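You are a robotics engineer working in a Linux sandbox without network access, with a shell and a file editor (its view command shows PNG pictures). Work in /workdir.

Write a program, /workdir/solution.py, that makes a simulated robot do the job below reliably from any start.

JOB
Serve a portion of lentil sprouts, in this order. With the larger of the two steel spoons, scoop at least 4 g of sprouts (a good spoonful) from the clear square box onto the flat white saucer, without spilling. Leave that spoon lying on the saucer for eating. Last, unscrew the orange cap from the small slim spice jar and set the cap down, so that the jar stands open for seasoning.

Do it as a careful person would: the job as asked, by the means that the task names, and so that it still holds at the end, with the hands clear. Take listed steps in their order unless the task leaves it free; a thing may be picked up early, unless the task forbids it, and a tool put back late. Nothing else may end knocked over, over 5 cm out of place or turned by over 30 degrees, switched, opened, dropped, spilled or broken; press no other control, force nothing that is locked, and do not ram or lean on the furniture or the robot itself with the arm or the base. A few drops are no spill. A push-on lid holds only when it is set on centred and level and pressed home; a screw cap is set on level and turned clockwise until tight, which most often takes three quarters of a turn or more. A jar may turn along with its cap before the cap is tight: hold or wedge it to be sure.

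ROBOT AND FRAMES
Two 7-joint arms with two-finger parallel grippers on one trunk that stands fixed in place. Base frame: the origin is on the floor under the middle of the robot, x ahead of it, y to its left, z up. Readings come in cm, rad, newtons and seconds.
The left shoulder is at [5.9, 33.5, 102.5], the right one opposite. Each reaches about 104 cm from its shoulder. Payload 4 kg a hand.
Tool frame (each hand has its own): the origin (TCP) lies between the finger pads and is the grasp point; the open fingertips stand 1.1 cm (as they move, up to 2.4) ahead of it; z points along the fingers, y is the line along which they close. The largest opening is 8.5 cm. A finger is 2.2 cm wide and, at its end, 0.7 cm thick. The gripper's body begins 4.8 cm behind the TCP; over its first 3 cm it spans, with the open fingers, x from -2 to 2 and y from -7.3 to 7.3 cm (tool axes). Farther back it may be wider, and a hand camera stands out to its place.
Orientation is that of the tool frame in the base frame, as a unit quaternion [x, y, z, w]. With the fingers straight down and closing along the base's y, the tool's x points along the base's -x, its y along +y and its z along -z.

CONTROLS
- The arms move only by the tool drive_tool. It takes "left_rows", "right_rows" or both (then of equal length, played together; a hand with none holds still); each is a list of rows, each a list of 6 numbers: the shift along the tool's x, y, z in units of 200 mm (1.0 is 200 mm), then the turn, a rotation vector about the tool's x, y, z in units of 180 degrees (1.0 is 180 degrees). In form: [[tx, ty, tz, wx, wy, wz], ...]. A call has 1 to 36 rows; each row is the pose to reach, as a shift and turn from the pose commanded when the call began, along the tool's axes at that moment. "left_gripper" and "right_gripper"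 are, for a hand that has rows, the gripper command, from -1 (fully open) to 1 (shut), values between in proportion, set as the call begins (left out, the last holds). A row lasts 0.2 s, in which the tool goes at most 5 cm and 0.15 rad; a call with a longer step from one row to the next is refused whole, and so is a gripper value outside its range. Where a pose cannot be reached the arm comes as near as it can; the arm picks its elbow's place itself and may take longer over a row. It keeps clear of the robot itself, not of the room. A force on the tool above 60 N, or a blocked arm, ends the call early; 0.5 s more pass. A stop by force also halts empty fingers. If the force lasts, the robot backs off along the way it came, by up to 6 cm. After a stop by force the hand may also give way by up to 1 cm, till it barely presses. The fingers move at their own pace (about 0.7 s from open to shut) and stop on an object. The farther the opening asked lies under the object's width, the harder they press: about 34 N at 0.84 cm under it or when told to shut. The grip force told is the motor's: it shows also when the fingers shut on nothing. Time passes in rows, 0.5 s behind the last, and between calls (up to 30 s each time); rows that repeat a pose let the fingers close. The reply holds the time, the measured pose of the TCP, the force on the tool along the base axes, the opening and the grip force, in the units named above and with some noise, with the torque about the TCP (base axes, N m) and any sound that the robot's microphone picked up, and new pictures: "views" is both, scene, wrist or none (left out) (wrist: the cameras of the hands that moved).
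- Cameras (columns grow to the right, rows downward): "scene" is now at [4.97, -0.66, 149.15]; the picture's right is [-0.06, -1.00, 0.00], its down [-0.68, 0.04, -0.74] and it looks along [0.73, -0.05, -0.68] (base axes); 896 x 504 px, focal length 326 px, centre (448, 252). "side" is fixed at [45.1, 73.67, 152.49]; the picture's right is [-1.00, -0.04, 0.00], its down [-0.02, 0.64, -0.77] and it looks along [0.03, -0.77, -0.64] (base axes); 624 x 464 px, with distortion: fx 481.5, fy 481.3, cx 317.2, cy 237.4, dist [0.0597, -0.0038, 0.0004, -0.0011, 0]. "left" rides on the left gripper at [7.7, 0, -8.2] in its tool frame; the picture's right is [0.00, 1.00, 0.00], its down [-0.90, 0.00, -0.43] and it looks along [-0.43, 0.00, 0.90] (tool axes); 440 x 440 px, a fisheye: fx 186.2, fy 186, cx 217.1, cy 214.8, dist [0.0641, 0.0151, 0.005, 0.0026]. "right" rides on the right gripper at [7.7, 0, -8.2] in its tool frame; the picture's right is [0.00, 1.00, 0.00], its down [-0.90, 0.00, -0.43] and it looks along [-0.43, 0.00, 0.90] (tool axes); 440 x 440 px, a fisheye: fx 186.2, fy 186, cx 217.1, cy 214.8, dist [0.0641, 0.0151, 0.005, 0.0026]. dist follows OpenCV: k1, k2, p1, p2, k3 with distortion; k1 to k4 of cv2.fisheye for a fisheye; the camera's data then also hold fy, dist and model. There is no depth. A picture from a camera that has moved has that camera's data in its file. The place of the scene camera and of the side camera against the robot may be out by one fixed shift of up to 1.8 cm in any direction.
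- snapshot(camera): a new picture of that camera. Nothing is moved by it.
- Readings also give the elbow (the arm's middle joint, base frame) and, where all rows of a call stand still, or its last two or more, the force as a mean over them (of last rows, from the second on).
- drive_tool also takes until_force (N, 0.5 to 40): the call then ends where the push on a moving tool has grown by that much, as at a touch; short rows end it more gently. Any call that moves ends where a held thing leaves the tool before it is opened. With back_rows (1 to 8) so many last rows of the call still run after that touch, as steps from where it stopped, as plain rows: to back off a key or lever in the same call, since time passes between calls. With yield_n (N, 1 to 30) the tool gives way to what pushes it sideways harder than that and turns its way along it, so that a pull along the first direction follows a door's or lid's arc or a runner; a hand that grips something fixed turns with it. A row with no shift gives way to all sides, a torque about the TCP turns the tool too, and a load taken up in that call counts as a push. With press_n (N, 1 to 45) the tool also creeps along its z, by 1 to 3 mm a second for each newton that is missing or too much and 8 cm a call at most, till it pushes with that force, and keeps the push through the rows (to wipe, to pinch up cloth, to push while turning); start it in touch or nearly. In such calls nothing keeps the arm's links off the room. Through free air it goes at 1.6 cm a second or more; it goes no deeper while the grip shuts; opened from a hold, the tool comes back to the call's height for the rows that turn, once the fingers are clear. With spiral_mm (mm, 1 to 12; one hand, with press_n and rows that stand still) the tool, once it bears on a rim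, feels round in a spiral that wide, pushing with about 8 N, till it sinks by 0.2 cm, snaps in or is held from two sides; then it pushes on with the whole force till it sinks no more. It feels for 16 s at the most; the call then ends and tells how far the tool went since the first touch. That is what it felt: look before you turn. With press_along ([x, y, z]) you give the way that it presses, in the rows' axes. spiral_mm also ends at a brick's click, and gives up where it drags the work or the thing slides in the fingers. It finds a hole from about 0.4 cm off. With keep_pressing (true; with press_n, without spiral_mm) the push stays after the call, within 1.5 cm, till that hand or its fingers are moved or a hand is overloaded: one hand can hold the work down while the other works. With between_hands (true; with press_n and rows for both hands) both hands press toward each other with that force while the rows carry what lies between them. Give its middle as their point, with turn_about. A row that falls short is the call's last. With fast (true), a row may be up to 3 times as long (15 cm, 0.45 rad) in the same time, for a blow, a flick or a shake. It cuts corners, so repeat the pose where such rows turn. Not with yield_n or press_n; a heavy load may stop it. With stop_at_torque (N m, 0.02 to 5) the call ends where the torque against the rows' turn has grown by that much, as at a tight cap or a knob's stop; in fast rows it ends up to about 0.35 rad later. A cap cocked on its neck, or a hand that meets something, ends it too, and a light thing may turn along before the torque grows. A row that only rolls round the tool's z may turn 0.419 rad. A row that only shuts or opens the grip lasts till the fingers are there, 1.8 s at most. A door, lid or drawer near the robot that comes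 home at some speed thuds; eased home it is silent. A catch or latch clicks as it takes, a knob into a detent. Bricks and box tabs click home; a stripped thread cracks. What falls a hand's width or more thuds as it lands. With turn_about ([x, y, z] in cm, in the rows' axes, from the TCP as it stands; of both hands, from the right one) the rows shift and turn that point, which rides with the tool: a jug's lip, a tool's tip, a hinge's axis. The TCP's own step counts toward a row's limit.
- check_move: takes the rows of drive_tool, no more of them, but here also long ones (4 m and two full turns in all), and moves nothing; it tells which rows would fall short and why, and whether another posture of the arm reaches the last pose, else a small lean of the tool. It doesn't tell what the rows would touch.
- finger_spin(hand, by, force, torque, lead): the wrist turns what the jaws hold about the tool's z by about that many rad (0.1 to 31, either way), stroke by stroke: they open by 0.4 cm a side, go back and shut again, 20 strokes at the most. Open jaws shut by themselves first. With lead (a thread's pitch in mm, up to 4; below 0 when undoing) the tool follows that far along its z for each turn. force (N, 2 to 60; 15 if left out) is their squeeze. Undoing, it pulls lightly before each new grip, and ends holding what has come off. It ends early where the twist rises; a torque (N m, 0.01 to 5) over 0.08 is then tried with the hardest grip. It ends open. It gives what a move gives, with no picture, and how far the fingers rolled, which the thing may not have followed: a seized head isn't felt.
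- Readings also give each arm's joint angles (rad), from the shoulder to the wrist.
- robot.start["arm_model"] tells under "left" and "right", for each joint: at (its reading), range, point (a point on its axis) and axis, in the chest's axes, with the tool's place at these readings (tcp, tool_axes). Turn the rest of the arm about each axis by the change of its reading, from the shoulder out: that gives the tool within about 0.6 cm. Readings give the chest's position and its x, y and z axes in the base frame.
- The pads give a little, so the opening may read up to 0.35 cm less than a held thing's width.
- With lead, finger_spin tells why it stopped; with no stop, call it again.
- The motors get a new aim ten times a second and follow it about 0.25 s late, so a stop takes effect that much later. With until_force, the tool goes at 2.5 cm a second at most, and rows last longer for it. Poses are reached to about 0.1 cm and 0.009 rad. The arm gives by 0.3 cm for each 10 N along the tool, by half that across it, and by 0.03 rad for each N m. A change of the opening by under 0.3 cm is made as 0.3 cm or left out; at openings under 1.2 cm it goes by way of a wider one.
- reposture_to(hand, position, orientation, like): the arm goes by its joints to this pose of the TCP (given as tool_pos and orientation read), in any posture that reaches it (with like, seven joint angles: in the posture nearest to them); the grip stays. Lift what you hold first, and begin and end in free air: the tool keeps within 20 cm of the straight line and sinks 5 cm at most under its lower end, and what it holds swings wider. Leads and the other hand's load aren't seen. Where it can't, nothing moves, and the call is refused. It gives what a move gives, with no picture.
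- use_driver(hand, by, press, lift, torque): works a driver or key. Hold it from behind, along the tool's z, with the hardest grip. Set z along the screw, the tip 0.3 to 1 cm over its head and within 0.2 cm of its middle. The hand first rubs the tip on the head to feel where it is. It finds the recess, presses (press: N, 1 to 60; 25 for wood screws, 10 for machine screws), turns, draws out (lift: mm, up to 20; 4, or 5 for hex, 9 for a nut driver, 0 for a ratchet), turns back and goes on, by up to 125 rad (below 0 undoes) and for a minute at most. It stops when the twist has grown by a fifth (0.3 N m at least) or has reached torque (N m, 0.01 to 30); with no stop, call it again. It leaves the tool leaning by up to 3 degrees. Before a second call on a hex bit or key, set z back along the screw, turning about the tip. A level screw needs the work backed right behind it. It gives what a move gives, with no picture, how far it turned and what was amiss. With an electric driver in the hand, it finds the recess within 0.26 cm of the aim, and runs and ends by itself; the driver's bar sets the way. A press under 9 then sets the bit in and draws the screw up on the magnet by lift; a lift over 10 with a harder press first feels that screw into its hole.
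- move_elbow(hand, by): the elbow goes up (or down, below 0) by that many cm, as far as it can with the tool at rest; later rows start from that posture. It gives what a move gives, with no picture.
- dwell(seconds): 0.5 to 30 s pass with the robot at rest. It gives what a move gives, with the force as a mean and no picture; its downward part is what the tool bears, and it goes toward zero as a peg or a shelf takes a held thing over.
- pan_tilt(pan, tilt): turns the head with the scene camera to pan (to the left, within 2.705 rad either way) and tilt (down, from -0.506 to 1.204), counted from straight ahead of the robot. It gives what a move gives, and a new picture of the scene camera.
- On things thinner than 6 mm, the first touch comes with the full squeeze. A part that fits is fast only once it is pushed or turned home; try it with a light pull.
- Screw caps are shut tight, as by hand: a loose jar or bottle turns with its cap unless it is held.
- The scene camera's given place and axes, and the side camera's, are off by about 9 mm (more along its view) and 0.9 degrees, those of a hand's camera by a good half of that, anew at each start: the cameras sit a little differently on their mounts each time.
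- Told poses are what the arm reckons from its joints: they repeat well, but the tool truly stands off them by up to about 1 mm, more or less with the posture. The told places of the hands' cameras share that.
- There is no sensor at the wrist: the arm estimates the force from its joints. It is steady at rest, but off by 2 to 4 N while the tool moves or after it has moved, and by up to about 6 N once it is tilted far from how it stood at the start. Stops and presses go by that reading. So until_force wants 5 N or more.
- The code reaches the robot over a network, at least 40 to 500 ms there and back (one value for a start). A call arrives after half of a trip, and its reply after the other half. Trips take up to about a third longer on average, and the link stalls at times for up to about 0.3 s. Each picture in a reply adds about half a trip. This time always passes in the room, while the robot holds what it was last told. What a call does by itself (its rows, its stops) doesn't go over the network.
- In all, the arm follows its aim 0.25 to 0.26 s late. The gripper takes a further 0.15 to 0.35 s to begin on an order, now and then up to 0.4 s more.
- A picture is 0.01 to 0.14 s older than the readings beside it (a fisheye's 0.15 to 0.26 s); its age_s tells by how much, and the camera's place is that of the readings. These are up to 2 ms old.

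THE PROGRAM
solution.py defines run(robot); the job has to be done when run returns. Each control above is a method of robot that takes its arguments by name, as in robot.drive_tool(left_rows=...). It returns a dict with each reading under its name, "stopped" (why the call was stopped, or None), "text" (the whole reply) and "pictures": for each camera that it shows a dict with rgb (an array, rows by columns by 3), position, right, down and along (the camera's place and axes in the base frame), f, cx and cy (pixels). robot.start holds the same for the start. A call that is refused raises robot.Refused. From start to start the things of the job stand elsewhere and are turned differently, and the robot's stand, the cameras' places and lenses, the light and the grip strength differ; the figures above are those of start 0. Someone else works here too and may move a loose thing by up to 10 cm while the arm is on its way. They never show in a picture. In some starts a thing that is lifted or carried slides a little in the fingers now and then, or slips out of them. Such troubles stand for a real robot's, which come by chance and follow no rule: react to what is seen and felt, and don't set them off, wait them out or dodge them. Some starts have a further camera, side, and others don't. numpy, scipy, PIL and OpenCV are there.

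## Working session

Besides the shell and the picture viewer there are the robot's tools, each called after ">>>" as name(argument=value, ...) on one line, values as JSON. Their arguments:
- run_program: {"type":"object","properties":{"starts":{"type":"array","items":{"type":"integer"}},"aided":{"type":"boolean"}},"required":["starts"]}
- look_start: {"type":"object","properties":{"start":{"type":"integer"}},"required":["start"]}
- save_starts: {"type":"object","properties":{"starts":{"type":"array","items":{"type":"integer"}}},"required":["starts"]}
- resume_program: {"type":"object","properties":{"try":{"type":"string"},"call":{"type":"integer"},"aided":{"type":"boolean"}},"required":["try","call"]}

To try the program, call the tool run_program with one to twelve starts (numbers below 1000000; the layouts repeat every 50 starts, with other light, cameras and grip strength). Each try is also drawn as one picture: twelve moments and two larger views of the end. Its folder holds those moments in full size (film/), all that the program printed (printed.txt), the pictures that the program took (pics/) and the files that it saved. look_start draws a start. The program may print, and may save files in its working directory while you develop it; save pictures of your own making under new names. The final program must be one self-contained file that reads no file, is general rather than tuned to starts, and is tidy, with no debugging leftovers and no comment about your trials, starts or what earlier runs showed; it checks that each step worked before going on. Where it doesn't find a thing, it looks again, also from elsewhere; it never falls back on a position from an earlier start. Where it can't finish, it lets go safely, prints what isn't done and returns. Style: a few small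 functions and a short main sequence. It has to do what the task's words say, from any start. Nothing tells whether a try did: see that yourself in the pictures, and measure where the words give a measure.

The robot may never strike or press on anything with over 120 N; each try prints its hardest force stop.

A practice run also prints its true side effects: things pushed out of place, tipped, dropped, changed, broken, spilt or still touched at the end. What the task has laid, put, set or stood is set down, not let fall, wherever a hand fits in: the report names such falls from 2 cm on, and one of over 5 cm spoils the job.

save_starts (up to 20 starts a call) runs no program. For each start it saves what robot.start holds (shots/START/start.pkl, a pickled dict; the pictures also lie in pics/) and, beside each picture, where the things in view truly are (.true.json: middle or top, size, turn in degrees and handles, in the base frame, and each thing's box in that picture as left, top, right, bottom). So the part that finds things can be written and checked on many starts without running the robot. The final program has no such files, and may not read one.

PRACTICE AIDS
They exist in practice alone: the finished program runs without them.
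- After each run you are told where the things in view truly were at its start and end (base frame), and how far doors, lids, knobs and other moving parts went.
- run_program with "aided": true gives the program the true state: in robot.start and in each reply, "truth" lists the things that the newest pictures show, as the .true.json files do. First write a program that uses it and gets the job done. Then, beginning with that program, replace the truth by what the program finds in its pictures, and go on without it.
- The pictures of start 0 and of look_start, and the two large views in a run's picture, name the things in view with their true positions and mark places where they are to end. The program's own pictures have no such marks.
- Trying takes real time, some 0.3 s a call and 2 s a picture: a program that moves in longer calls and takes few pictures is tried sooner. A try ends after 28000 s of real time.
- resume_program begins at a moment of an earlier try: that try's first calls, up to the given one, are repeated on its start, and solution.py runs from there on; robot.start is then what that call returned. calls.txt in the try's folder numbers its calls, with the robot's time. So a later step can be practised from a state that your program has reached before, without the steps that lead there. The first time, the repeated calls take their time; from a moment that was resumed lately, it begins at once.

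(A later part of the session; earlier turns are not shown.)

>>> run_program(starts=[373,423,473,251,254,257,260,264,269,275,279,283], aided=true)

```text
start 373: the program ran to its end; ended at 621 s after 296 calls; force stops 0; side effects: none; picture: runs/041_start373/film.png
truly, at the start (base frame, cm): spoon middle [65.4, -18.0, 90.9], turned 138.0 degrees; sprout box middle [50.0, 3.0, 93.3], turned -90.0 degrees; saucer middle [53.6, 21.6, 90.9], turned 90.0 degrees; spice jar middle [61.0, 34.0, 95.0], turned 127.0 degrees; lid middle [61.0, 34.0, 99.4], turned 127.0 degrees; kitchen scale tare button middle [68.9, -43.7, 91.9], slid to -0.0 (shut 0.0, open 0.2); tumbler middle [69.0, 45.0, 94.6], turned -90.0 degrees
truly, at the end (base frame, cm): spoon middle [47.3, 21.7, 91.7], turned 18.0 degrees; sprout box middle [50.0, 3.0, 93.3], turned -90.0 degrees; saucer middle [53.6, 21.6, 90.9], turned 90.0 degrees; spice jar middle [61.1, 33.9, 95.0], turned 122.0 degrees; lid middle [50.6, 46.1, 90.9], turned 151.0 degrees; tumbler middle [69.0, 45.0, 94.6], turned -90.0 degrees; teaspoon middle [67.0, 55.0, 90.7], turned 10.0 degrees; bottle cap middle [88.4, 24.3, 108.6], turned -70.0 degrees; oil bottle middle [88.4, 24.3, 99.6], turned -70.0 degrees; mill head middle [78.0, 61.0, 102.1], turned to 0.0 degrees (shut 0.0, open 360.0); top counter drawer middle [62.7, 53.0, 77.8], slid to 0.0 (shut 0.0, open 47.5); pepper mill middle [78.0, 61.0, 95.1], turned -90.0 degrees
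truly, parts that move: kitchen scale tare button slides from 0 (shut) to 2 (open) mm: -0 at the start, -0 to -0 on the way, -0 at the end; mill head turns from 0 (shut) to 360 (open) degrees: 0 at the start, 0 to 0 on the way, 0 at the end; top counter drawer slides from 0 (shut) to 475 (open) mm: 0 at the start, 0 to 0 on the way, 0 at the end; dial turns from 0 (shut) to 355 (open) degrees: 0 at the start, 0 to 0 on the way, 0 at the end; second counter drawer slides from 0 (shut) to 475 (open) mm: 0 at the start, 0 to 0 on the way, 0 at the end
Trouble: the right hand has lost what it held
Trouble: the right hand has lost what it held
Trouble: the right hand has lost what it held

start 423: the program ran to its end; ended at 256 s after 147 calls; force stops 0; side effects: none; picture: runs/041_start423/film.png
truly, at the start (base frame, cm): spoon middle [65.4, -18.0, 90.9], turned 138.0 degrees; sprout box middle [50.0, 3.0, 93.3], turned -90.0 degrees; saucer middle [53.6, 21.6, 90.9], turned 90.0 degrees; spice jar middle [61.0, 34.0, 95.0], turned 127.0 degrees; lid middle [61.0, 34.0, 99.4], turned 127.0 degrees; tumbler middle [69.0, 45.0, 94.6], turned -90.0 degrees; teaspoon middle [67.0, 55.0, 90.7], turned 10.0 degrees; top counter drawer middle [62.7, 53.0, 77.8], slid to 0.0 (shut 0.0, open 47.5)
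truly, at the end (base frame, cm): spoon middle [47.8, 21.8, 91.8], turned 19.0 degrees; sprout box middle [50.0, 3.0, 93.3], turned -90.0 degrees; saucer middle [53.6, 21.6, 90.9], turned 90.0 degrees; spice jar middle [60.9, 33.9, 95.0], turned 127.0 degrees; lid middle [49.0, 43.7, 90.9], turned 156.0 degrees; tumbler middle [69.0, 45.0, 94.6], turned -90.0 degrees; teaspoon middle [67.0, 55.0, 90.7], turned 10.0 degrees; bottle cap middle [88.4, 24.3, 108.6], turned -70.0 degrees; oil bottle middle [88.4, 24.3, 99.6], turned -70.0 degrees; mill head middle [78.0, 61.0, 102.1], turned to 0.0 degrees (shut 0.0, open 360.0); top counter drawer middle [62.7, 53.0, 77.8], slid to 0.0 (shut 0.0, open 47.5); pepper mill middle [78.0, 61.0, 95.1], turned -90.0 degrees
truly, parts that move: top counter drawer slides from 0 (shut) to 475 (open) mm: 0 at the start, 0 to 0 on the way, 0 at the end; mill head turns from 0 (shut) to 360 (open) degrees: 0 at the start, 0 to 0 on the way, 0 at the end; kitchen scale tare button slides from 0 (shut) to 2 (open) mm: -0 at the start, -0 to -0 on the way, -0 at the end; dial turns from 0 (shut) to 355 (open) degrees: 0 at the start, 0 to 0 on the way, 0 at the end; second counter drawer slides from 0 (shut) to 475 (open) mm: 0 at the start, 0 to 0 on the way, 0 at the end

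start 473: the program ran to its end; ended at 522 s after 241 calls; force stops 0; side effects: none; picture: runs/041_start473/film.png
truly, at the start (base frame, cm): spoon middle [65.4, -18.0, 90.9], turned 138.0 degrees; sprout box middle [50.0, 3.0, 93.3], turned -90.0 degrees; saucer middle [53.6, 21.6, 90.9], turned 90.0 degrees; spice jar middle [61.0, 34.0, 95.0], turned 127.0 degrees; kitchen scale tare button middle [68.9, -43.7, 91.9], slid to -0.0 (shut 0.0, open 0.2); lid middle [61.0, 34.0, 99.4], turned 127.0 degrees; cereal bowl middle [76.0, -58.0, 93.4], turned -90.0 degrees; sponge middle [70.0, -74.5, 91.6]; kitchen scale middle [77.5, -38.2, 90.9], turned -90.0 degrees; tumbler middle [69.0, 45.0, 94.6], turned -90.0 degrees
truly, at the end (base frame, cm): spoon middle [47.9, 21.8, 91.8], turned 20.0 degrees; sprout box middle [50.0, 3.0, 93.3], turned -90.0 degrees; saucer middle [53.6, 21.6, 90.9], turned 90.0 degrees; spice jar middle [61.1, 33.9, 95.0], turned 124.0 degrees; lid middle [48.8, 44.1, 90.9], turned 155.0 degrees; tumbler middle [69.0, 45.0, 94.6], turned -90.0 degrees; teaspoon middle [67.0, 55.0, 90.7], turned 10.0 degrees; bottle cap middle [88.4, 24.3, 108.6], turned -70.0 degrees; oil bottle middle [88.4, 24.3, 99.6], turned -70.0 degrees; mill head middle [78.0, 61.0, 102.1], turned to 0.0 degrees (shut 0.0, open 360.0); top counter drawer middle [62.7, 53.0, 77.8], slid to 0.0 (shut 0.0, open 47.5); pepper mill middle [78.0, 61.0, 95.1], turned -90.0 degrees
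truly, parts that move: kitchen scale tare button slides from 0 (shut) to 2 (open) mm: -0 at the start, -0 to -0 on the way, -0 at the end; top counter drawer slides from 0 (shut) to 475 (open) mm: 0 at the start, 0 to 0 on the way, 0 at the end; mill head turns from 0 (shut) to 360 (open) degrees: 0 at the start, 0 to 0 on the way, 0 at the end; dial turns from 0 (shut) to 355 (open) degrees: 0 at the start, 0 to 0 on the way, 0 at the end; second counter drawer slides from 0 (shut) to 475 (open) mm: 0 at the start, 0 to 0 on the way, 0 at the end
Trouble: the right hand has lost what it held
Trouble: the right hand has lost what it held

start 251: the program ran to its end; ended at 257 s after 130 calls; force stops 0; side effects: none; picture: runs/041_start251/film.png
truly, at the start (base frame, cm): spoon middle [43.3, -37.5, 90.9], turned 51.0 degrees; sprout box middle [44.3, -5.7, 93.3], turned -139.0 degrees; saucer middle [46.0, 17.6, 90.9], turned -90.0 degrees; spice jar middle [69.1, -4.6, 95.0], turned -101.0 degrees; lid middle [69.1, -4.6, 99.4], turned -101.0 degrees; bottle cap middle [78.4, 24.3, 108.6], turned -70.0 degrees
truly, at the end (base frame, cm): spoon middle [40.0, 17.5, 91.7], turned 22.0 degrees; sprout box middle [44.3, -5.7, 93.3], turned -139.0 degrees; saucer middle [46.0, 17.6, 90.9], turned -90.0 degrees; spice jar middle [69.1, -4.7, 95.0], turned -100.0 degrees; box lid middle [90.0, -13.0, 90.5], turned -90.0 degrees; kitchen scale middle [67.5, -38.2, 90.9], turned -90.0 degrees; lid middle [59.0, 15.5, 90.9], turned -125.0 degrees; kitchen scale tare button middle [58.9, -43.7, 91.9], slid to -0.0 (shut 0.0, open 0.2); bottle cap middle [78.4, 24.3, 108.6], turned -70.0 degrees; jar lid middle [95.0, -33.5, 97.4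], turned -90.0 degrees; lentil jar middle [95.0, -33.5, 93.9], turned -90.0 degrees; oil bottle middle [78.4, 24.3, 99.6], turned -70.0 degrees; tumbler middle [65.0, 40.6, 94.6], turned -90.0 degrees; teaspoon middle [63.0, 50.6, 90.7], turned 10.0 degrees; top counter drawer middle [52.7, 53.0, 77.8], slid to 0.0 (shut 0.0, open 47.5); cupboard lamp switch rocker middle [108.4, -13.0, 114.3], turned to -7.0 degrees (shut -7.0, open 7.0)
truly, parts that move: top counter drawer slides from 0 (shut) to 475 (open) mm: 0 at the start, 0 to 0 on the way, 0 at the end; kitchen scale tare button slides from 0 (shut) to 2 (open) mm: -0 at the start, -0 to -0 on the way, -0 at the end; mill head turns from 0 (shut) to 360 (open) degrees: 0 at the start, 0 to 0 on the way, 0 at the end; kettle switch turns from 0 (shut) to 14 (open) degrees: 0 at the start, 0 to 0 on the way, 0 at the end; dial turns from 0 (shut) to 355 (open) degrees: 0 at the start, 0 to 0 on the way, 0 at the end; right bowl cupboard door turns from 0 (shut) to 108 (open) degrees: 0 at the start, 0 to 0 on the way, 0 at the end; cupboard lamp switch rocker turns from -7 (shut) to 7 (open) degrees: -7 at the start, -7 to -7 on the way, -7 at the end

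start 254: the program ran to its end; ended at 252 s after 134 calls; force stops 0; side effects: none; picture: runs/041_start254/film.png
truly, at the start (base frame, cm): spoon middle [47.0, -28.8, 90.9], turned 153.0 degrees; sprout box middle [51.0, -7.1, 93.3], turned -90.0 degrees; saucer middle [46.9, 15.7, 90.9], turned 61.0 degrees; spice jar middle [66.5, -8.5, 95.0], turned 179.0 degrees; lid middle [66.5, -8.5, 99.4], turned 179.0 degrees; kitchen scale tare button middle [63.9, -43.7, 91.9], slid to -0.0 (shut 0.0, open 0.2); kitchen scale middle [72.5, -38.2, 90.9], turned -90.0 degrees
truly, at the end (base frame, cm): spoon middle [41.1, 15.9, 91.8], turned 20.0 degrees; sprout box middle [51.0, -7.1, 93.3], turned -90.0 degrees; saucer middle [46.9, 15.7, 90.9], turned 61.0 degrees; spice jar middle [66.5, -8.5, 95.0], turned 179.0 degrees; kitchen scale middle [72.5, -38.2, 90.9], turned -90.0 degrees; kitchen scale tare button middle [63.9, -43.7, 91.9], slid to -0.0 (shut 0.0, open 0.2); box lid middle [95.0, -13.0, 90.5], turned -90.0 degrees; jar lid middle [100.0, -33.5, 97.4], turned -90.0 degrees; lentil jar middle [100.0, -33.5, 93.9], turned -90.0 degrees; lid middle [62.3, 21.5, 90.9], turned 129.0 degrees; cereal bowl middle [71.0, -58.0, 93.4], turned -90.0 degrees; bottle cap middle [83.4, 24.3, 108.6], turned -70.0 degrees
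truly, parts that move: kitchen scale tare button slides from 0 (shut) to 2 (open) mm: -0 at the start, -0 to -0 on the way, -0 at the end; mill head turns from 0 (shut) to 360 (open) degrees: 0 at the start, 0 to 0 on the way, 0 at the end; top counter drawer slides from 0 (shut) to 475 (open) mm: 0 at the start, 0 to 0 on the way, 0 at the end; dial turns from 0 (shut) to 355 (open) degrees: 0 at the start, 0 to 0 on the way, 0 at the end

start 257: the program ran to its end; ended at 234 s after 130 calls; force stops 0; side effects: none; picture: runs/041_start257/film.png
truly, at the start (base frame, cm): spoon middle [46.0, -14.1, 90.9], turned 172.0 degrees; sprout box middle [48.3, 4.7, 93.3], turned -75.0 degrees; saucer middle [43.2, 30.3, 90.9], turned -123.0 degrees; spice jar middle [65.8, 31.5, 95.0], turned -47.0 degrees; lid middle [65.8, 31.5, 99.4], turned -47.0 degrees
truly, at the end (base frame, cm): spoon middle [37.3, 29.2, 91.7], turned 29.0 degrees; sprout box middle [48.3, 4.7, 93.3], turned -75.0 degrees; saucer middle [43.2, 30.3, 90.9], turned -123.0 degrees; spice jar middle [65.9, 31.6, 95.0], turned -47.0 degrees; bottle cap middle [83.4, 19.3, 108.6], turned -70.0 degrees; oil bottle middle [83.4, 19.3, 99.6], turned -70.0 degrees; tumbler middle [70.0, 43.6, 94.6], turned -90.0 degrees; lid middle [57.8, 43.3, 90.9], turned -123.0 degrees; lemon middle [96.3, 29.7, 95.8], turned -10.0 degrees; fruit dish middle [97.5, 26.3, 93.8], turned -90.0 degrees; teaspoon middle [68.0, 53.6, 90.7], turned 10.0 degrees; lemon middle [100.5, 24.3, 95.8], turned 50.0 degrees; mill head middle [79.0, 59.6, 102.1], turned to 0.0 degrees (shut 0.0, open 360.0); top counter drawer middle [57.7, 48.0, 77.8], slid to 0.0 (shut 0.0, open 47.5); pepper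 mill middle [79.0, 59.6, 95.1], turned -90.0 degrees
truly, parts that move: kitchen scale tare button slides from 0 (shut) to 2 (open) mm: -0 at the start, -0 to -0 on the way, -0 at the end; top counter drawer slides from 0 (shut) to 475 (open) mm: 0 at the start, 0 to 0 on the way, 0 at the end; mill head turns from 0 (shut) to 360 (open) degrees: 0 at the start, 0 to 0 on the way, 0 at the end; left bowl cupboard door turns from 0 (shut) to 108 (open) degrees: 0 at the start, 0 to 0 on the way, 0 at the end; second counter drawer slides from 0 (shut) to 475 (open) mm: 0 at the start, 0 to 0 on the way, 0 at the end

start 260: the program ran to its end; ended at 1182 s after 593 calls; force stops 0; side effects: none; picture: runs/041_start260/film.png
truly, at the start (base frame, cm): spoon middle [76.8, -22.8, 90.9], turned -102.0 degrees; sprout box middle [50.5, -6.7, 93.3], turned 86.0 degrees; saucer middle [47.5, 19.5, 90.9], turned 136.0 degrees; spice jar middle [78.8, 23.0, 95.0], turned 51.0 degrees; kitchen scale tare button middle [68.9, -48.7, 91.9], slid to -0.0 (shut 0.0, open 0.2)
truly, at the end (base frame, cm): spoon middle [41.1, 19.0, 91.7], turned 21.0 degrees; sprout box middle [50.5, -6.7, 93.3], turned 86.0 degrees; saucer middle [47.5, 19.5, 90.9], turned 136.0 degrees; spice jar middle [79.0, 22.9, 95.0], turned 50.0 degrees; bottle cap middle [88.4, 19.3, 108.6], turned -70.0 degrees; oil bottle middle [88.4, 19.3, 99.6], turned -70.0 degrees; tumbler middle [75.0, 33.6, 94.6], turned -90.0 degrees; lid middle [60.8, 30.7, 90.9], turned -18.0 degrees; lemon middle [101.3, 29.7, 95.8], turned -10.0 degrees; fruit dish middle [102.5, 26.3, 93.8], turned -90.0 degrees; lemon middle [105.5, 24.3, 95.8], turned 50.0 degrees; teaspoon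 middle [73.0, 43.6, 90.7], turned 10.0 degrees; mill head middle [84.0, 49.6, 102.1], turned to 0.0 degrees (shut 0.0, open 360.0); pepper mill middle [84.0, 49.6, 95.1], turned -90.0 degrees; box lid middle [100.0, -18.0, 90.5], turned -90.0 degrees
truly, parts that move: kitchen scale tare button slides from 0 (shut) to 2 (open) mm: -0 at the start, -0 to -0 on the way, -0 at the end; mill head turns from 0 (shut) to 360 (open) degrees: 0 at the start, 0 to 0 on the way, 0 at the end; top counter drawer slides from 0 (shut) to 475 (open) mm: 0 at the start, 0 to 0 on the way, 0 at the end; dial turns from 0 (shut) to 355 (open) degrees: 0 at the start, 0 to 0 on the way, 0 at the end; cupboard lamp switch rocker turns from -7 (shut) to 7 (open) degrees: -7 at the start, -7 to -7 on the way, -7 at the end; second counter drawer slides from 0 (shut) to 475 (open) mm: 0 at the start, 0 to 0 on the way, 0 at the end
Trouble: the spoon cannot be brought to lie handily
Trouble: the right hand was stopped: out of reach
Trouble: the spoon cannot be brought to lie handily
Trouble: the right hand has lost what it held
Trouble: the right hand has lost what it held

start 264: the program ran to its end; ended at 310 s after 176 calls; force stops 0; side effects: none; picture: runs/041_start264/film.png
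truly, at the start (base frame, cm): spoon middle [71.6, -18.4, 90.9], turned -14.0 degrees; sprout box middle [51.0, 1.9, 93.3], turned 178.0 degrees; saucer middle [46.3, 24.1, 90.9], turned -87.0 degrees; spice jar middle [83.1, 15.3, 95.0], turned 58.0 degrees; kitchen scale tare button middle [68.9, -38.7, 91.9], slid to -0.0 (shut 0.0, open 0.2); sponge middle [70.0, -69.5, 91.6]
truly, at the end (base frame, cm): spoon middle [40.3, 23.8, 91.8], turned 26.0 degrees; sprout box middle [51.0, 1.9, 93.3], turned 178.0 degrees; saucer middle [46.3, 24.1, 90.9], turned -87.0 degrees; spice jar middle [83.2, 15.2, 95.0], turned 57.0 degrees; bottle cap middle [88.4, 29.3, 108.6], turned -70.0 degrees; oil bottle middle [88.4, 29.3, 99.6], turned -70.0 degrees; box lid middle [100.0, -8.0, 90.5], turned -90.0 degrees; lid middle [61.4, 29.4, 90.9], turned -5.0 degrees; lemon middle [105.5, 34.3, 95.8], turned 50.0 degrees; tumbler middle [75.0, 42.7, 94.6], turned -90.0 degrees; fruit dish middle [102.5, 36.3, 93.8], turned -90.0 degrees; lemon middle [101.3, 39.7, 95.8], turned -10.0 degrees; cupboard lamp switch rocker middle [118.4, -8.0, 114.3], turned to -7.0 degrees (shut -7.0, open 7.0)
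truly, parts that move: kitchen scale tare button slides from 0 (shut) to 2 (open) mm: -0 at the start, -0 to -0 on the way, -0 at the end; mill head turns from 0 (shut) to 360 (open) degrees: 0 at the start, 0 to 0 on the way, 0 at the end; top counter drawer slides from 0 (shut) to 475 (open) mm: 0 at the start, 0 to 0 on the way, 0 at the end; dial turns from 0 (shut) to 355 (open) degrees: 0 at the start, 0 to 0 on the way, 0 at the end; cupboard lamp switch rocker turns from -7 (shut) to 7 (open) degrees: -7 at the start, -7 to -7 on the way, -7 at the end; second counter drawer slides from 0 (shut) to 475 (open) mm: 0 at the start, 0 to 0 on the way, 0 at the end
Trouble: the right hand has lost what it held

start 269: the program ran to its end; ended at 437 s after 205 calls; force stops 0; side effects: none; picture: runs/041_start269/film.png
truly, at the start (base frame, cm): spoon middle [50.5, -22.3, 90.9], turned -150.0 degrees; sprout box middle [53.5, 6.4, 93.3], turned 81.0 degrees; saucer middle [48.6, 28.7, 90.9], turned 118.0 degrees; spice jar middle [72.3, -1.5, 95.0], turned -16.0 degrees; lid middle [72.3, -1.5, 99.4], turned -16.0 degrees; bottle cap middle [83.4, 19.3, 108.6], turned -70.0 degrees; tumbler middle [70.0, 45.2, 94.6], turned -90.0 degrees; oil bottle middle [83.4, 19.3, 99.6], turned -70.0 degrees
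truly, at the end (base frame, cm): spoon middle [43.0, 28.3, 91.8], turned 25.0 degrees; sprout box middle [53.5, 6.4, 93.3], turned 81.0 degrees; saucer middle [48.6, 28.7, 90.9], turned 118.0 degrees; spice jar middle [72.3, -1.6, 95.0], turned -12.0 degrees; bottle cap middle [83.4, 19.3, 108.6], turned -70.0 degrees; box lid middle [95.0, -18.0, 90.5], turned -90.0 degrees; oil bottle middle [83.4, 19.3, 99.6], turned -70.0 degrees; lid middle [38.5, -3.5, 90.9], turned -102.0 degrees; kitchen scale middle [72.5, -43.2, 90.9], turned -90.0 degrees; kitchen scale tare button middle [63.9, -48.7, 91.9], slid to -0.0 (shut 0.0, open 0.2); jar lid middle [100.0, -38.5, 97.4], turned -90.0 degrees
truly, parts that move: kitchen scale tare button slides from 0 (shut) to 2 (open) mm: -0 at the start, -0 to -0 on the way, -0 at the end; top counter drawer slides from 0 (shut) to 475 (open) mm: 0 at the start, 0 to 0 on the way, 0 at the end; mill head turns from 0 (shut) to 360 (open) degrees: 0 at the start, 0 to 0 on the way, 0 at the end; dial turns from 0 (shut) to 355 (open) degrees: 0 at the start, 0 to 0 on the way, 0 at the end; second counter drawer slides from 0 (shut) to 475 (open) mm: 0 at the start, 0 to 0 on the way, 0 at the end; left bowl cupboard door turns from 0 (shut) to 108 (open) degrees: 0 at the start, 0 to 0 on the way, 0 at the end
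Trouble: the right hand has lost what it held

start 275: the program ran to its end; ended at 284 s after 148 calls; force stops 0; side effects: none; picture: runs/041_start275/film.png
truly, at the start (base frame, cm): spoon middle [50.9, -32.8, 90.9], turned 175.0 degrees; sprout box middle [59.1, -1.2, 93.3], turned 175.0 degrees; saucer middle [53.3, 20.7, 90.9], turned 158.0 degrees; spice jar middle [85.2, 11.0, 95.0], turned 68.0 degrees; kitchen scale tare button middle [68.9, -38.7, 91.9], slid to -0.0 (shut 0.0, open 0.2)
truly, at the end (base frame, cm): spoon middle [47.5, 20.8, 91.7], turned 18.0 degrees; sprout box middle [59.1, -1.2, 93.3], turned 175.0 degrees; saucer middle [53.3, 20.7, 90.9], turned 158.0 degrees; spice jar middle [85.3, 11.1, 95.0], turned 67.0 degrees; bottle cap middle [88.4, 29.3, 108.6], turned -70.0 degrees; box lid middle [100.0, -8.0, 90.5], turned -90.0 degrees; oil bottle middle [88.4, 29.3, 99.6], turned -70.0 degrees; cupboard lamp switch rocker middle [118.4, -8.0, 114.3], turned to -7.0 degrees (shut -7.0, open 7.0); jar lid middle [105.0, -28.5, 97.4], turned -90.0 degrees; lid middle [63.0, 40.8, 90.9], turned -21.0 degrees; kitchen scale middle [77.5, -33.2, 90.9], turned -90.0 degrees; lemon middle [105.5, 34.3, 95.8], turned 50.0 degrees; tumbler middle [75.0, 40.5, 94.6], turned -90.0 degrees; fruit dish middle [102.5, 36.3, 93.8], turned -90.0 degrees; lentil jar middle [105.0, -28.5, 93.9], turned -90.0 degrees; lemon middle [101.3, 39.7, 95.8], turned -10.0 degrees
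truly, parts that move: kitchen scale tare button slides from 0 (shut) to 2 (open) mm: -0 at the start, -0 to -0 on the way, -0 at the end; mill head turns from 0 (shut) to 360 (open) degrees: 0 at the start, 0 to 0 on the way, 0 at the end; top counter drawer slides from 0 (shut) to 475 (open) mm: 0 at the start, 0 to 0 on the way, 0 at the end; right bowl cupboard door turns from 0 (shut) to 108 (open) degrees: 0 at the start, 0 to 0 on the way, 0 at the end; cupboard lamp switch rocker turns from -7 (shut) to 7 (open) degrees: -7 at the start, -7 to -7 on the way, -7 at the end; second counter drawer slides from 0 (shut) to 475 (open) mm: 0 at the start, 0 to 0 on the way, 0 at the end

start 279: the program ran to its end; ended at 237 s after 130 calls; force stops 0; side effects: none; picture: runs/041_start279/film.png
truly, at the start (base frame, cm): spoon middle [61.5, -14.3, 90.9], turned -71.0 degrees; sprout box middle [43.1, 3.0, 93.3], turned -90.0 degrees; saucer middle [47.0, 24.2, 90.9], turned -128.0 degrees; spice jar middle [71.5, 12.1, 95.0], turned -17.0 degrees; lid middle [71.5, 12.1, 99.4], turned -17.0 degrees; tumbler middle [62.1, 45.0, 94.6], turned -90.0 degrees; kitchen scale tare button middle [63.9, -43.7, 91.9], slid to -0.0 (shut 0.0, open 0.2); bottle cap middle [83.4, 24.3, 108.6], turned -70.0 degrees; kitchen scale middle [72.5, -38.2, 90.9], turned -90.0 degrees; oil bottle middle [83.4, 24.3, 99.6], turned -70.0 degrees
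truly, at the end (base frame, cm): spoon middle [41.0, 23.7, 91.7], turned 25.0 degrees; sprout box middle [43.1, 3.0, 93.3], turned -90.0 degrees; saucer middle [47.0, 24.2, 90.9], turned -128.0 degrees; spice jar middle [71.4, 12.1, 95.0], turned -16.0 degrees; bottle cap middle [83.4, 24.3, 108.6], turned -70.0 degrees; oil bottle middle [83.4, 24.3, 99.6], turned -70.0 degrees; lid middle [63.6, 23.9, 90.9], turned -50.0 degrees; box lid middle [95.0, -13.0, 90.5], turned -90.0 degrees; tumbler middle [62.1, 45.0, 94.6], turned -90.0 degrees; teaspoon middle [60.1, 55.0, 90.7], turned 10.0 degrees; fruit dish middle [97.5, 31.3, 93.8], turned -90.0 degrees; lemon middle [100.5, 29.3, 95.8], turned 50.0 degrees; lemon middle [96.3, 34.7, 95.8], turned -10.0 degrees; mill head middle [71.1, 61.0, 102.1], turned to 0.0 degrees (shut 0.0, open 360.0)
truly, parts that move: kitchen scale tare button slides from 0 (shut) to 2 (open) mm: -0 at the start, -0 to -0 on the way, -0 at the end; mill head turns from 0 (shut) to 360 (open) degrees: 0 at the start, 0 to 0 on the way, 0 at the end; top counter drawer slides from 0 (shut) to 475 (open) mm: 0 at the start, 0 to 0 on the way, 0 at the end; dial turns from 0 (shut) to 355 (open) degrees: 0 at the start, 0 to 0 on the way, 0 at the end

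start 283: the program ran to its end; ended at 404 s after 188 calls; force stops 0; side effects: none; picture: runs/041_start283/film.png
truly, at the start (base frame, cm): spoon middle [39.4, -34.8, 90.9], turned -174.0 degrees; sprout box middle [46.0, -3.5, 93.3], turned -90.0 degrees; saucer middle [46.0, 15.5, 90.9], turned -90.0 degrees; spice jar middle [66.5, 3.2, 95.0], turned 20.0 degrees; lid middle [66.5, 3.2, 99.4], turned 20.0 degrees; tumbler middle [65.0, 38.5, 94.6], turned -90.0 degrees; bottle cap middle [78.4, 29.3, 108.6], turned -70.0 degrees; oil bottle middle [78.4, 29.3, 99.6], turned -70.0 degrees; kitchen scale tare button middle [58.9, -38.7, 91.9], slid to -0.0 (shut 0.0, open 0.2)
truly, at the end (base frame, cm): spoon middle [40.0, 15.4, 91.7], turned 21.0 degrees; sprout box middle [46.0, -3.5, 93.3], turned -90.0 degrees; saucer middle [46.0, 15.5, 90.9], turned -90.0 degrees; spice jar middle [66.6, 3.1, 95.0], turned 20.0 degrees; lid middle [60.5, 16.9, 90.9], turned -19.0 degrees; box lid middle [90.0, -8.0, 90.5], turned -90.0 degrees; kitchen scale middle [67.5, -33.2, 90.9], turned -90.0 degrees; bottle cap middle [78.4, 29.3, 108.6], turned -70.0 degrees; oil bottle middle [78.4, 29.3, 99.6], turned -70.0 degrees; kitchen scale tare button middle [58.9, -38.7, 91.9], slid to -0.0 (shut 0.0, open 0.2); tumbler middle [65.0, 38.5, 94.6], turned -90.0 degrees; teaspoon middle [63.0, 48.5, 90.7], turned 10.0 degrees; top counter drawer middle [52.7, 58.0, 77.8], slid to 0.0 (shut 0.0, open 47.5); cupboard lamp switch rocker middle [108.5, -8.0, 114.3], turned to -7.0 degrees (shut -7.0, open 7.0)
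truly, parts that move: kitchen scale tare button slides from 0 (shut) to 2 (open) mm: -0 at the start, -0 to -0 on the way, -0 at the end; top counter drawer slides from 0 (shut) to 475 (open) mm: 0 at the start, 0 to 0 on the way, 0 at the end; mill head turns from 0 (shut) to 360 (open) degrees: 0 at the start, 0 to 0 on the way, 0 at the end; kettle switch turns from 0 (shut) to 14 (open) degrees: 0 at the start, 0 to 0 on the way, 0 at the end; dial turns from 0 (shut) to 355 (open) degrees: 0 at the start, 0 to 0 on the way, 0 at the end; kettle lid turns from 0 (shut) to 82 (open) degrees: -0 at the start, -0 to -0 on the way, -0 at the end; right bowl cupboard door turns from 0 (shut) to 108 (open) degrees: 0 at the start, 0 to 0 on the way, 0 at the end; left bowl cupboard door turns from 0 (shut) to 108 (open) degrees: 0 at the start, 0 to 0 on the way, 0 at the end
Trouble: the right hand has lost what it held
```

```bash
cd /workdir; grep -vE "VIEW|CAL|  go l|SURVEY (spr|sau|spi)" runs/041_start260/log.txt | grep -E "PLAN|TROUBLE|LOOK spoon|SURVEY|SEARCH|PRESSED|REPOST|REFUS|REACH" | cut -c1-190 | head -120
```

```text
 27  49.9 SURVEY spoon true [76.8, -22.8, 90.9] y-102.0 t0 err [-0.04  0.    0.  ] 1deg
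 27  49.9 PLAN spoon [-7.   -0.39  2.75] [ 0.    0.2  -0.98] (array([ 70., -20.,  90.]), 37)
 29  76.6 LOOK spoon off 0.0 true [76.8, -22.8, 90.9] y-102.0 t0 err [-0.05 -0.02  0.  ] 1deg r0.96 n1 
 31  78.5 LOOK spoon off 7.3 true [83.5, -23.6, 90.9] y-95.0 t4 err [-0.19  0.06  0.  ] -0deg r0.91 n7 
 32  81.2 TROUBLE the hand finds no way to take the spoon
 32  81.2 PLAN drag [-8.5  -0.14  2.65] [-0.    0.48 -0.88] -90 [-1.55  5.8   0.  ]
 35  91.0 LOOK spoon off 0.2 true [83.5, -23.6, 90.9] y-95.0 t4 err [-0.08  0.11  0.  ] 0deg r0.77 n1 
 37  92.9 LOOK spoon off 0.1 true [83.5, -23.6, 90.9] y-95.0 t4 err [0.   0.14 0.  ] 1deg r0.67 n8 
 39  97.6 PRESSED
 41 102.5 PLAN spoon [-6.4  -0.69  3.09] [-0.25  0.29 -0.93] (array([ 62., -24.,  90.]), 35)
 44 111.5 LOOK spoon off 5.9 true [83.4, -23.4, 90.9] y-95.0 t17 err [-0.17  0.04  0.  ] -1deg r0.95 n7 
 44 111.5 TROUBLE the hand finds no way to take the spoon
 44 111.5 PLAN drag [-8.5  -0.14  2.65] [-0.    0.48 -0.88] -90 [-1.55  5.8   0.  ]
 47 122.4 LOOK spoon off 0.4 true [83.4, -23.4, 90.9] y-95.0 t17 err [ 0.06 -0.17  0.  ] -0deg r0.46 n8 
 49 125.2 LOOK spoon off 0.9 true [83.4, -23.4, 90.9] y-95.0 t17 err [0.08 0.57 0.  ] -4deg r0.35 n7 
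 51 129.9 PRESSED
 53 134.8 PLAN spoon [-6.4  -0.69  3.09] [-0.25  0.29 -0.93] (array([ 62., -24.,  90.]), 35)
 56 143.8 LOOK spoon off 6.4 true [83.5, -23.2, 90.9] y-95.0 t17 err [-0.16  0.11  0.  ] -1deg r1.02 n7 
 56 143.8 TROUBLE the hand finds no way to take the spoon
 56 143.8 PLAN drag [-8.5  -0.14  2.65] [-0.    0.48 -0.88] -90 [-1.55  5.8   0.  ]
 59 154.6 LOOK spoon off 0.6 true [83.5, -23.2, 90.9] y-95.0 t17 err [ 0.1  -0.34  0.  ] 1deg r0.42 n8 
 61 157.4 LOOK spoon off 0.5 true [83.5, -23.2, 90.9] y-95.0 t17 err [0.16 0.09 0.  ] -1deg r0.38 n7 
 63 162.0 PRESSED
 65 166.9 TROUBLE the hand finds no way to take the spoon
 65 166.9 PLAN drag [-8.5  -0.14  2.65] [-0.    0.48 -0.88] -90 [-1.55  5.8   0.  ]
 67 168.8 LOOK spoon off 5.7 true [83.6, -23.1, 90.9] y-95.0 t17 err [-0.06  0.4   0.  ] -2deg r0.55 n7 
 67 168.8 PLAN drag [-8.5  -0.14  2.65] [-0.    0.48 -0.88] -90 [-1.55  5.8   0.  ]
 69 172.0 LOOK spoon off 0.9 true [83.6, -23.1, 90.9] y-95.0 t17 err [ 0.09 -0.34  0.  ] 1deg r0.45 n8 
 71 174.8 LOOK spoon off inf true [83.6, -23.1, 90.9] y-95.0 t17 err [ 0.09 -0.34  0.  ] 1deg r0.26 n7 
 73 177.4 LOOK spoon off 0.0 true [83.6, -23.1, 90.9] y-95.0 t17 err [ 0.1  -0.33  0.  ] 1deg r0.62 n8 
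 73 177.4 PLAN drag [-8.5  -0.14  2.65] [-0.    0.48 -0.88] -90 [0. 6. 0.]
 75 180.4 LOOK spoon off 0.1 true [83.6, -23.1, 90.9] y-95.0 t17 err [ 0.14 -0.29  0.  ] 1deg r0.65 n8 
 77 183.3 LOOK spoon off inf true [83.6, -23.1, 90.9] y-95.0 t17 err [ 0.14 -0.29  0.  ] 1deg r0.28 n7 
 79 187.7 PRESSED
 81 192.8 TROUBLE the hand finds no way to take the spoon
 81 192.8 PLAN drag [-8.5  -0.14  2.65] [-0.    0.48 -0.88] -90 [-3.   5.2  0. ]
 83 194.7 LOOK spoon off 5.3 true [84.1, -22.6, 90.9] y-95.0 t17 err [0.13 0.03 0.  ] -1deg r0.61 n7 
 83 194.7 PLAN drag [-8.5  -0.14  2.65] [-0.    0.48 -0.88] -90 [0. 6. 0.]
 85 197.8 LOOK spoon off 0.4 true [84.1, -22.6, 90.9] y-95.0 t17 err [ 0.19 -0.24  0.  ] 0deg r0.54 n8 
 87 200.5 LOOK spoon off inf true [84.1, -22.6, 90.9] y-95.0 t17 err [ 0.19 -0.24  0.  ] 0deg r0.33 n7 
 89 203.1 LOOK spoon off 0.1 true [84.1, -22.6, 90.9] y-95.0 t17 err [ 0.13 -0.33  0.  ] 0deg r0.64 n1 
 89 203.1 PLAN drag [-8.5  -0.14  2.65] [-0.    0.48 -0.88] -90 [0. 6. 0.]
 91 205.0 LOOK spoon off 0.1 true [84.1, -22.6, 90.9] y-95.0 t17 err [ 0.1  -0.28  0.  ] 0deg r0.66 n8 
 93 207.8 LOOK spoon off 0.7 true [84.1, -22.6, 90.9] y-95.0 t17 err [0.2 0.3 0. ] -2deg r0.31 n7 
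 95 212.6 PRESSED
 97 217.7 TROUBLE the spoon cannot be brought to lie handily
131 271.5 SURVEY spoon true [83.3, -22.4, 90.9] y-93.0 t17 err [-0.07 -0.13  0.  ] -1deg
131 271.5 TROUBLE the hand finds no way to take the spoon
131 271.5 PLAN drag [-8.5  -0.14  2.65] [-0.    0.48 -0.88] -90 [-1.55  5.8   0.  ]
133 299.8 LOOK spoon off 0.5 true [83.3, -22.4, 90.9] y-93.0 t17 err [ 0.26 -0.3   0.  ] 1deg r0.45 n8 
135 302.6 LOOK spoon off 1.0 true [83.3, -22.4, 90.9] y-93.0 t17 err [0.07 0.41 0.  ] -4deg r0.42 n7 
137 307.3 PRESSED
139 312.2 PLAN spoon [-6.4  -0.69  3.09] [-0.25  0.29 -0.93] (array([ 62., -28.,  90.]), 31)
142 321.4 LOOK spoon off 5.4 true [83.2, -21.7, 90.9] y-92.0 t17 err [-0.16  0.36  0.  ] -1deg r0.95 n7 
142 321.4 TROUBLE the hand finds no way to take the spoon
142 321.4 PLAN drag [-8.5  -0.14  2.65] [-0.    0.48 -0.88] -90 [-1.55  5.8   0.  ]
145 332.3 LOOK spoon off 0.5 true [83.2, -21.7, 90.9] y-92.0 t17 err [0.22 0.08 0.  ] -1deg r0.46 n8 
147 335.3 LOOK spoon off inf true [83.2, -21.7, 90.9] y-92.0 t17 err [0.22 0.08 0.  ] -1deg r0.27 n7 
149 338.0 LOOK spoon off 0.7 true [83.2, -21.7, 90.9] y-92.0 t17 err [ 0.14 -0.46  0.  ] 2deg r0.47 n8 
149 338.0 PLAN drag [-6.57 -0.12  2.65] [ 0.24  0.42 -0.88] -120 [-3.   5.2  0. ]
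151 342.1 LOOK spoon off 0.5 true [83.2, -21.7, 90.9] y-92.0 t17 err [ 0.32 -0.33  0.  ] -0deg r0.33 n7 
153 345.1 LOOK spoon off 0.7 true [83.2, -21.7, 90.9] y-92.0 t17 err [0.26 0.31 0.  ] -2deg r0.37 n7 
155 349.5 PRESSED
157 354.6 PLAN spoon [-7.9  -0.69  3.09] [-0.25  0.29 -0.93] (array([ 62., -28.,  90.]), 31)
159 362.6 LOOK spoon off 5.9 true [83.2, -21.7, 90.9] y-92.0 t17 err [-0.15  0.32  0.  ] -1deg r0.98 n7 
159 362.6 TROUBLE the hand finds no way to take the spoon
159 362.6 PLAN drag [-8.5  -0.14  2.65] [-0.    0.48 -0.88] -90 [-1.55  5.8   0.  ]
162 373.6 LOOK spoon off 0.9 true [83.2, -21.7, 90.9] y-92.0 t17 err [ 0.21 -0.35  0.  ] 1deg r0.43 n8 
164 376.6 LOOK spoon off inf true [83.2, -21.7, 90.9] y-92.0 t17 err [ 0.21 -0.35  0.  ] 1deg r0.36 n7 
166 379.3 LOOK spoon off 0.2 true [83.2, -21.7, 90.9] y-92.0 t17 err [ 0.24 -0.17  0.  ] 0deg r0.48 n8 
166 379.3 PLAN drag [-8.5  -0.14  2.65] [-0.    0.48 -0.88] -90 [-3.   5.2  0. ]
168 382.3 LOOK spoon off 0.3 true [83.2, -21.7, 90.9] y-92.0 t17 err [ 0.2  -0.38  0.  ] 2deg r0.45 n8 
170 385.2 LOOK spoon off 0.4 true [83.2, -21.7, 90.9] y-92.0 t17 err [ 0.06 -0.29  0.  ] 3deg r0.33 n7 
172 389.7 PRESSED
174 394.9 PLAN spoon [-7.9  -0.69  3.09] [-0.25  0.29 -0.93] (array([ 62., -28.,  90.]), 31)
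177 403.9 LOOK spoon off 5.8 true [83.2, -21.7, 90.9] y-92.0 t17 err [-0.18  0.29  0.  ] -1deg r1.05 n7 
177 403.9 TROUBLE the hand finds no way to take the spoon
177 403.9 PLAN drag [-8.5  -0.14  2.65] [-0.    0.48 -0.88] -90 [-1.55  5.8   0.  ]
180 414.9 LOOK spoon off 0.8 true [83.2, -21.7, 90.9] y-92.0 t17 err [ 0.11 -0.3   0.  ] 1deg r0.45 n8 
182 417.9 LOOK spoon off inf true [83.2, -21.7, 90.9] y-92.0 t17 err [ 0.11 -0.3   0.  ] 1deg r0.34 n7 
184 420.5 LOOK spoon off 0.1 true [83.2, -21.7, 90.9] y-92.0 t17 err [ 0.23 -0.36  0.  ] 1deg r0.51 n8 
184 420.5 PLAN drag [-8.5  -0.14  2.65] [-0.    0.48 -0.88] -90 [-3.   5.2  0. ]
186 423.5 LOOK spoon off 0.1 true [83.2, -21.7, 90.9] y-92.0 t17 err [ 0.25 -0.3   0.  ] 1deg r0.44 n8 
188 426.3 LOOK spoon off 0.7 true [83.2, -21.7, 90.9] y-92.0 t17 err [ 0.17 -0.23  0.  ] 5deg r0.32 n7 
190 430.8 PRESSED
192 435.9 PLAN spoon [-7.9  -0.69  3.09] [-0.25  0.29 -0.93] (array([ 62., -28.,  90.]), 31)
193 444.1 TROUBLE the right hand was stopped: out of reach
201 464.0 REPOSTURE right [-0.48 -0.05  0.13  1.61  0.    1.58  1.51] None
218 497.1 REPOSTURE left [ 0.15 -0.09  0.7   1.62  0.06  1.59  1.45] None
231 515.3 SURVEY spoon true [83.2, -21.7, 90.9] y-92.0 t17 err [-0.04  0.1   0.  ] -2deg
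231 515.3 TROUBLE the hand finds no way to take the spoon
231 515.3 PLAN drag [-8.5  -0.14  2.65] [-0.    0.48 -0.88] -90 [-1.55  5.8   0.  ]
233 547.2 LOOK spoon off 0.7 true [83.2, -21.7, 90.9] y-92.0 t17 err [ 0.13 -0.37  0.  ] 1deg r0.48 n8 
235 550.0 LOOK spoon off inf true [83.2, -21.7, 90.9] y-92.0 t17 err [ 0.13 -0.37  0.  ] 1deg r0.35 n7 
237 552.8 LOOK spoon off 0.4 true [83.2, -21.7, 90.9] y-92.0 t17 err [ 0.22 -0.01  0.  ] 1deg r0.51 n8 
237 552.8 PLAN drag [-8.5  -0.14  2.65] [-0.    0.48 -0.88] -90 [-3.   5.2  0. ]
239 556.0 LOOK spoon off 0.3 true [83.2, -21.7, 90.9] y-92.0 t17 err [ 0.2  -0.32  0.  ] 1deg r0.48 n8 
241 559.0 LOOK spoon off 0.6 true [83.2, -21.7, 90.9] y-92.0 t17 err [0.26 0.1  0.  ] -2deg r0.31 n7 
243 563.9 PRESSED
245 569.0 PLAN spoon [-7.9  -0.69  3.09] [-0.25  0.29 -0.93] (array([ 70., -24.,  90.]), 8)
248 578.0 LOOK spoon off 5.5 true [83.2, -21.6, 90.9] y-92.0 t17 err [-0.11  0.41  0.  ] -1deg r1.03 n7 
248 578.0 TROUBLE the hand finds no way to take the spoon
248 578.0 PLAN drag [-8.5  -0.14  2.65] [-0.    0.48 -0.88] -90 [-3.   5.2  0. ]
251 588.8 LOOK spoon off 0.9 true [83.2, -21.6, 90.9] y-92.0 t17 err [ 0.11 -0.33  0.  ] 1deg r0.46 n8 
253 591.7 LOOK spoon off 0.4 true [83.2, -21.6, 90.9] y-92.0 t17 err [ 0.14 -0.35  0.  ] 4deg r0.35 n7 
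255 596.2 PRESSED
257 601.3 PLAN spoon [-7.9  -0.69  3.09] [-0.25  0.29 -0.93] (array([ 70., -24.,  90.]), 8)
260 610.3 LOOK spoon off 5.7 true [83.3, -21.6, 90.9] y-92.0 t17 err [-0.2   0.35  0.  ] -1deg r1.04 n7 
260 610.3 TROUBLE the hand finds no way to take the spoon
260 610.3 PLAN drag [-8.5  -0.14  2.65] [-0.    0.48 -0.88] -90 [-3.   5.2  0. ]
263 621.0 LOOK spoon off 0.6 true [83.3, -21.6, 90.9] y-92.0 t17 err [0.16 0.03 0.  ] 0deg r0.48 n8 
265 623.8 LOOK spoon off inf true [83.3, -21.6, 90.9] y-92.0 t17 err [0.16 0.03 0.  ] 0deg r0.28 n7 
267 626.4 LOOK spoon off 0.5 true [83.3, -21.6, 90.9] y-92.0 t17 err [ 0.08 -0.42  0.  ] 1deg r0.49 n8 
267 626.4 PLAN drag [-8.5  -0.14  2.65] [-0.    0.48 -0.88] -90 [-3.   5.2  0. ]
269 629.2 LOOK spoon off 0.1 true [83.3, -21.6, 90.9] y-92.0 t17 err [ 0.08 -0.34  0.  ] 0deg r0.55 n8 
271 631.9 LOOK spoon off inf true [83.3, -21.6, 90.9] y-92.0 t17 err [ 0.08 -0.34  0.  ] 0deg r0.31 n7 
273 636.3 PRESSED
275 641.4 PLAN spoon [-7.9  -0.69  3.09] [-0.25  0.29 -0.93] (array([ 70., -24.,  90.]), 8)
278 650.4 LOOK spoon off 5.7 true [83.3, -21.6, 90.9] y-92.0 t17 err [-0.17  0.02  0.  ] -1deg r1.01 n7 
278 650.4 TROUBLE the hand finds no way to take the spoon
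```

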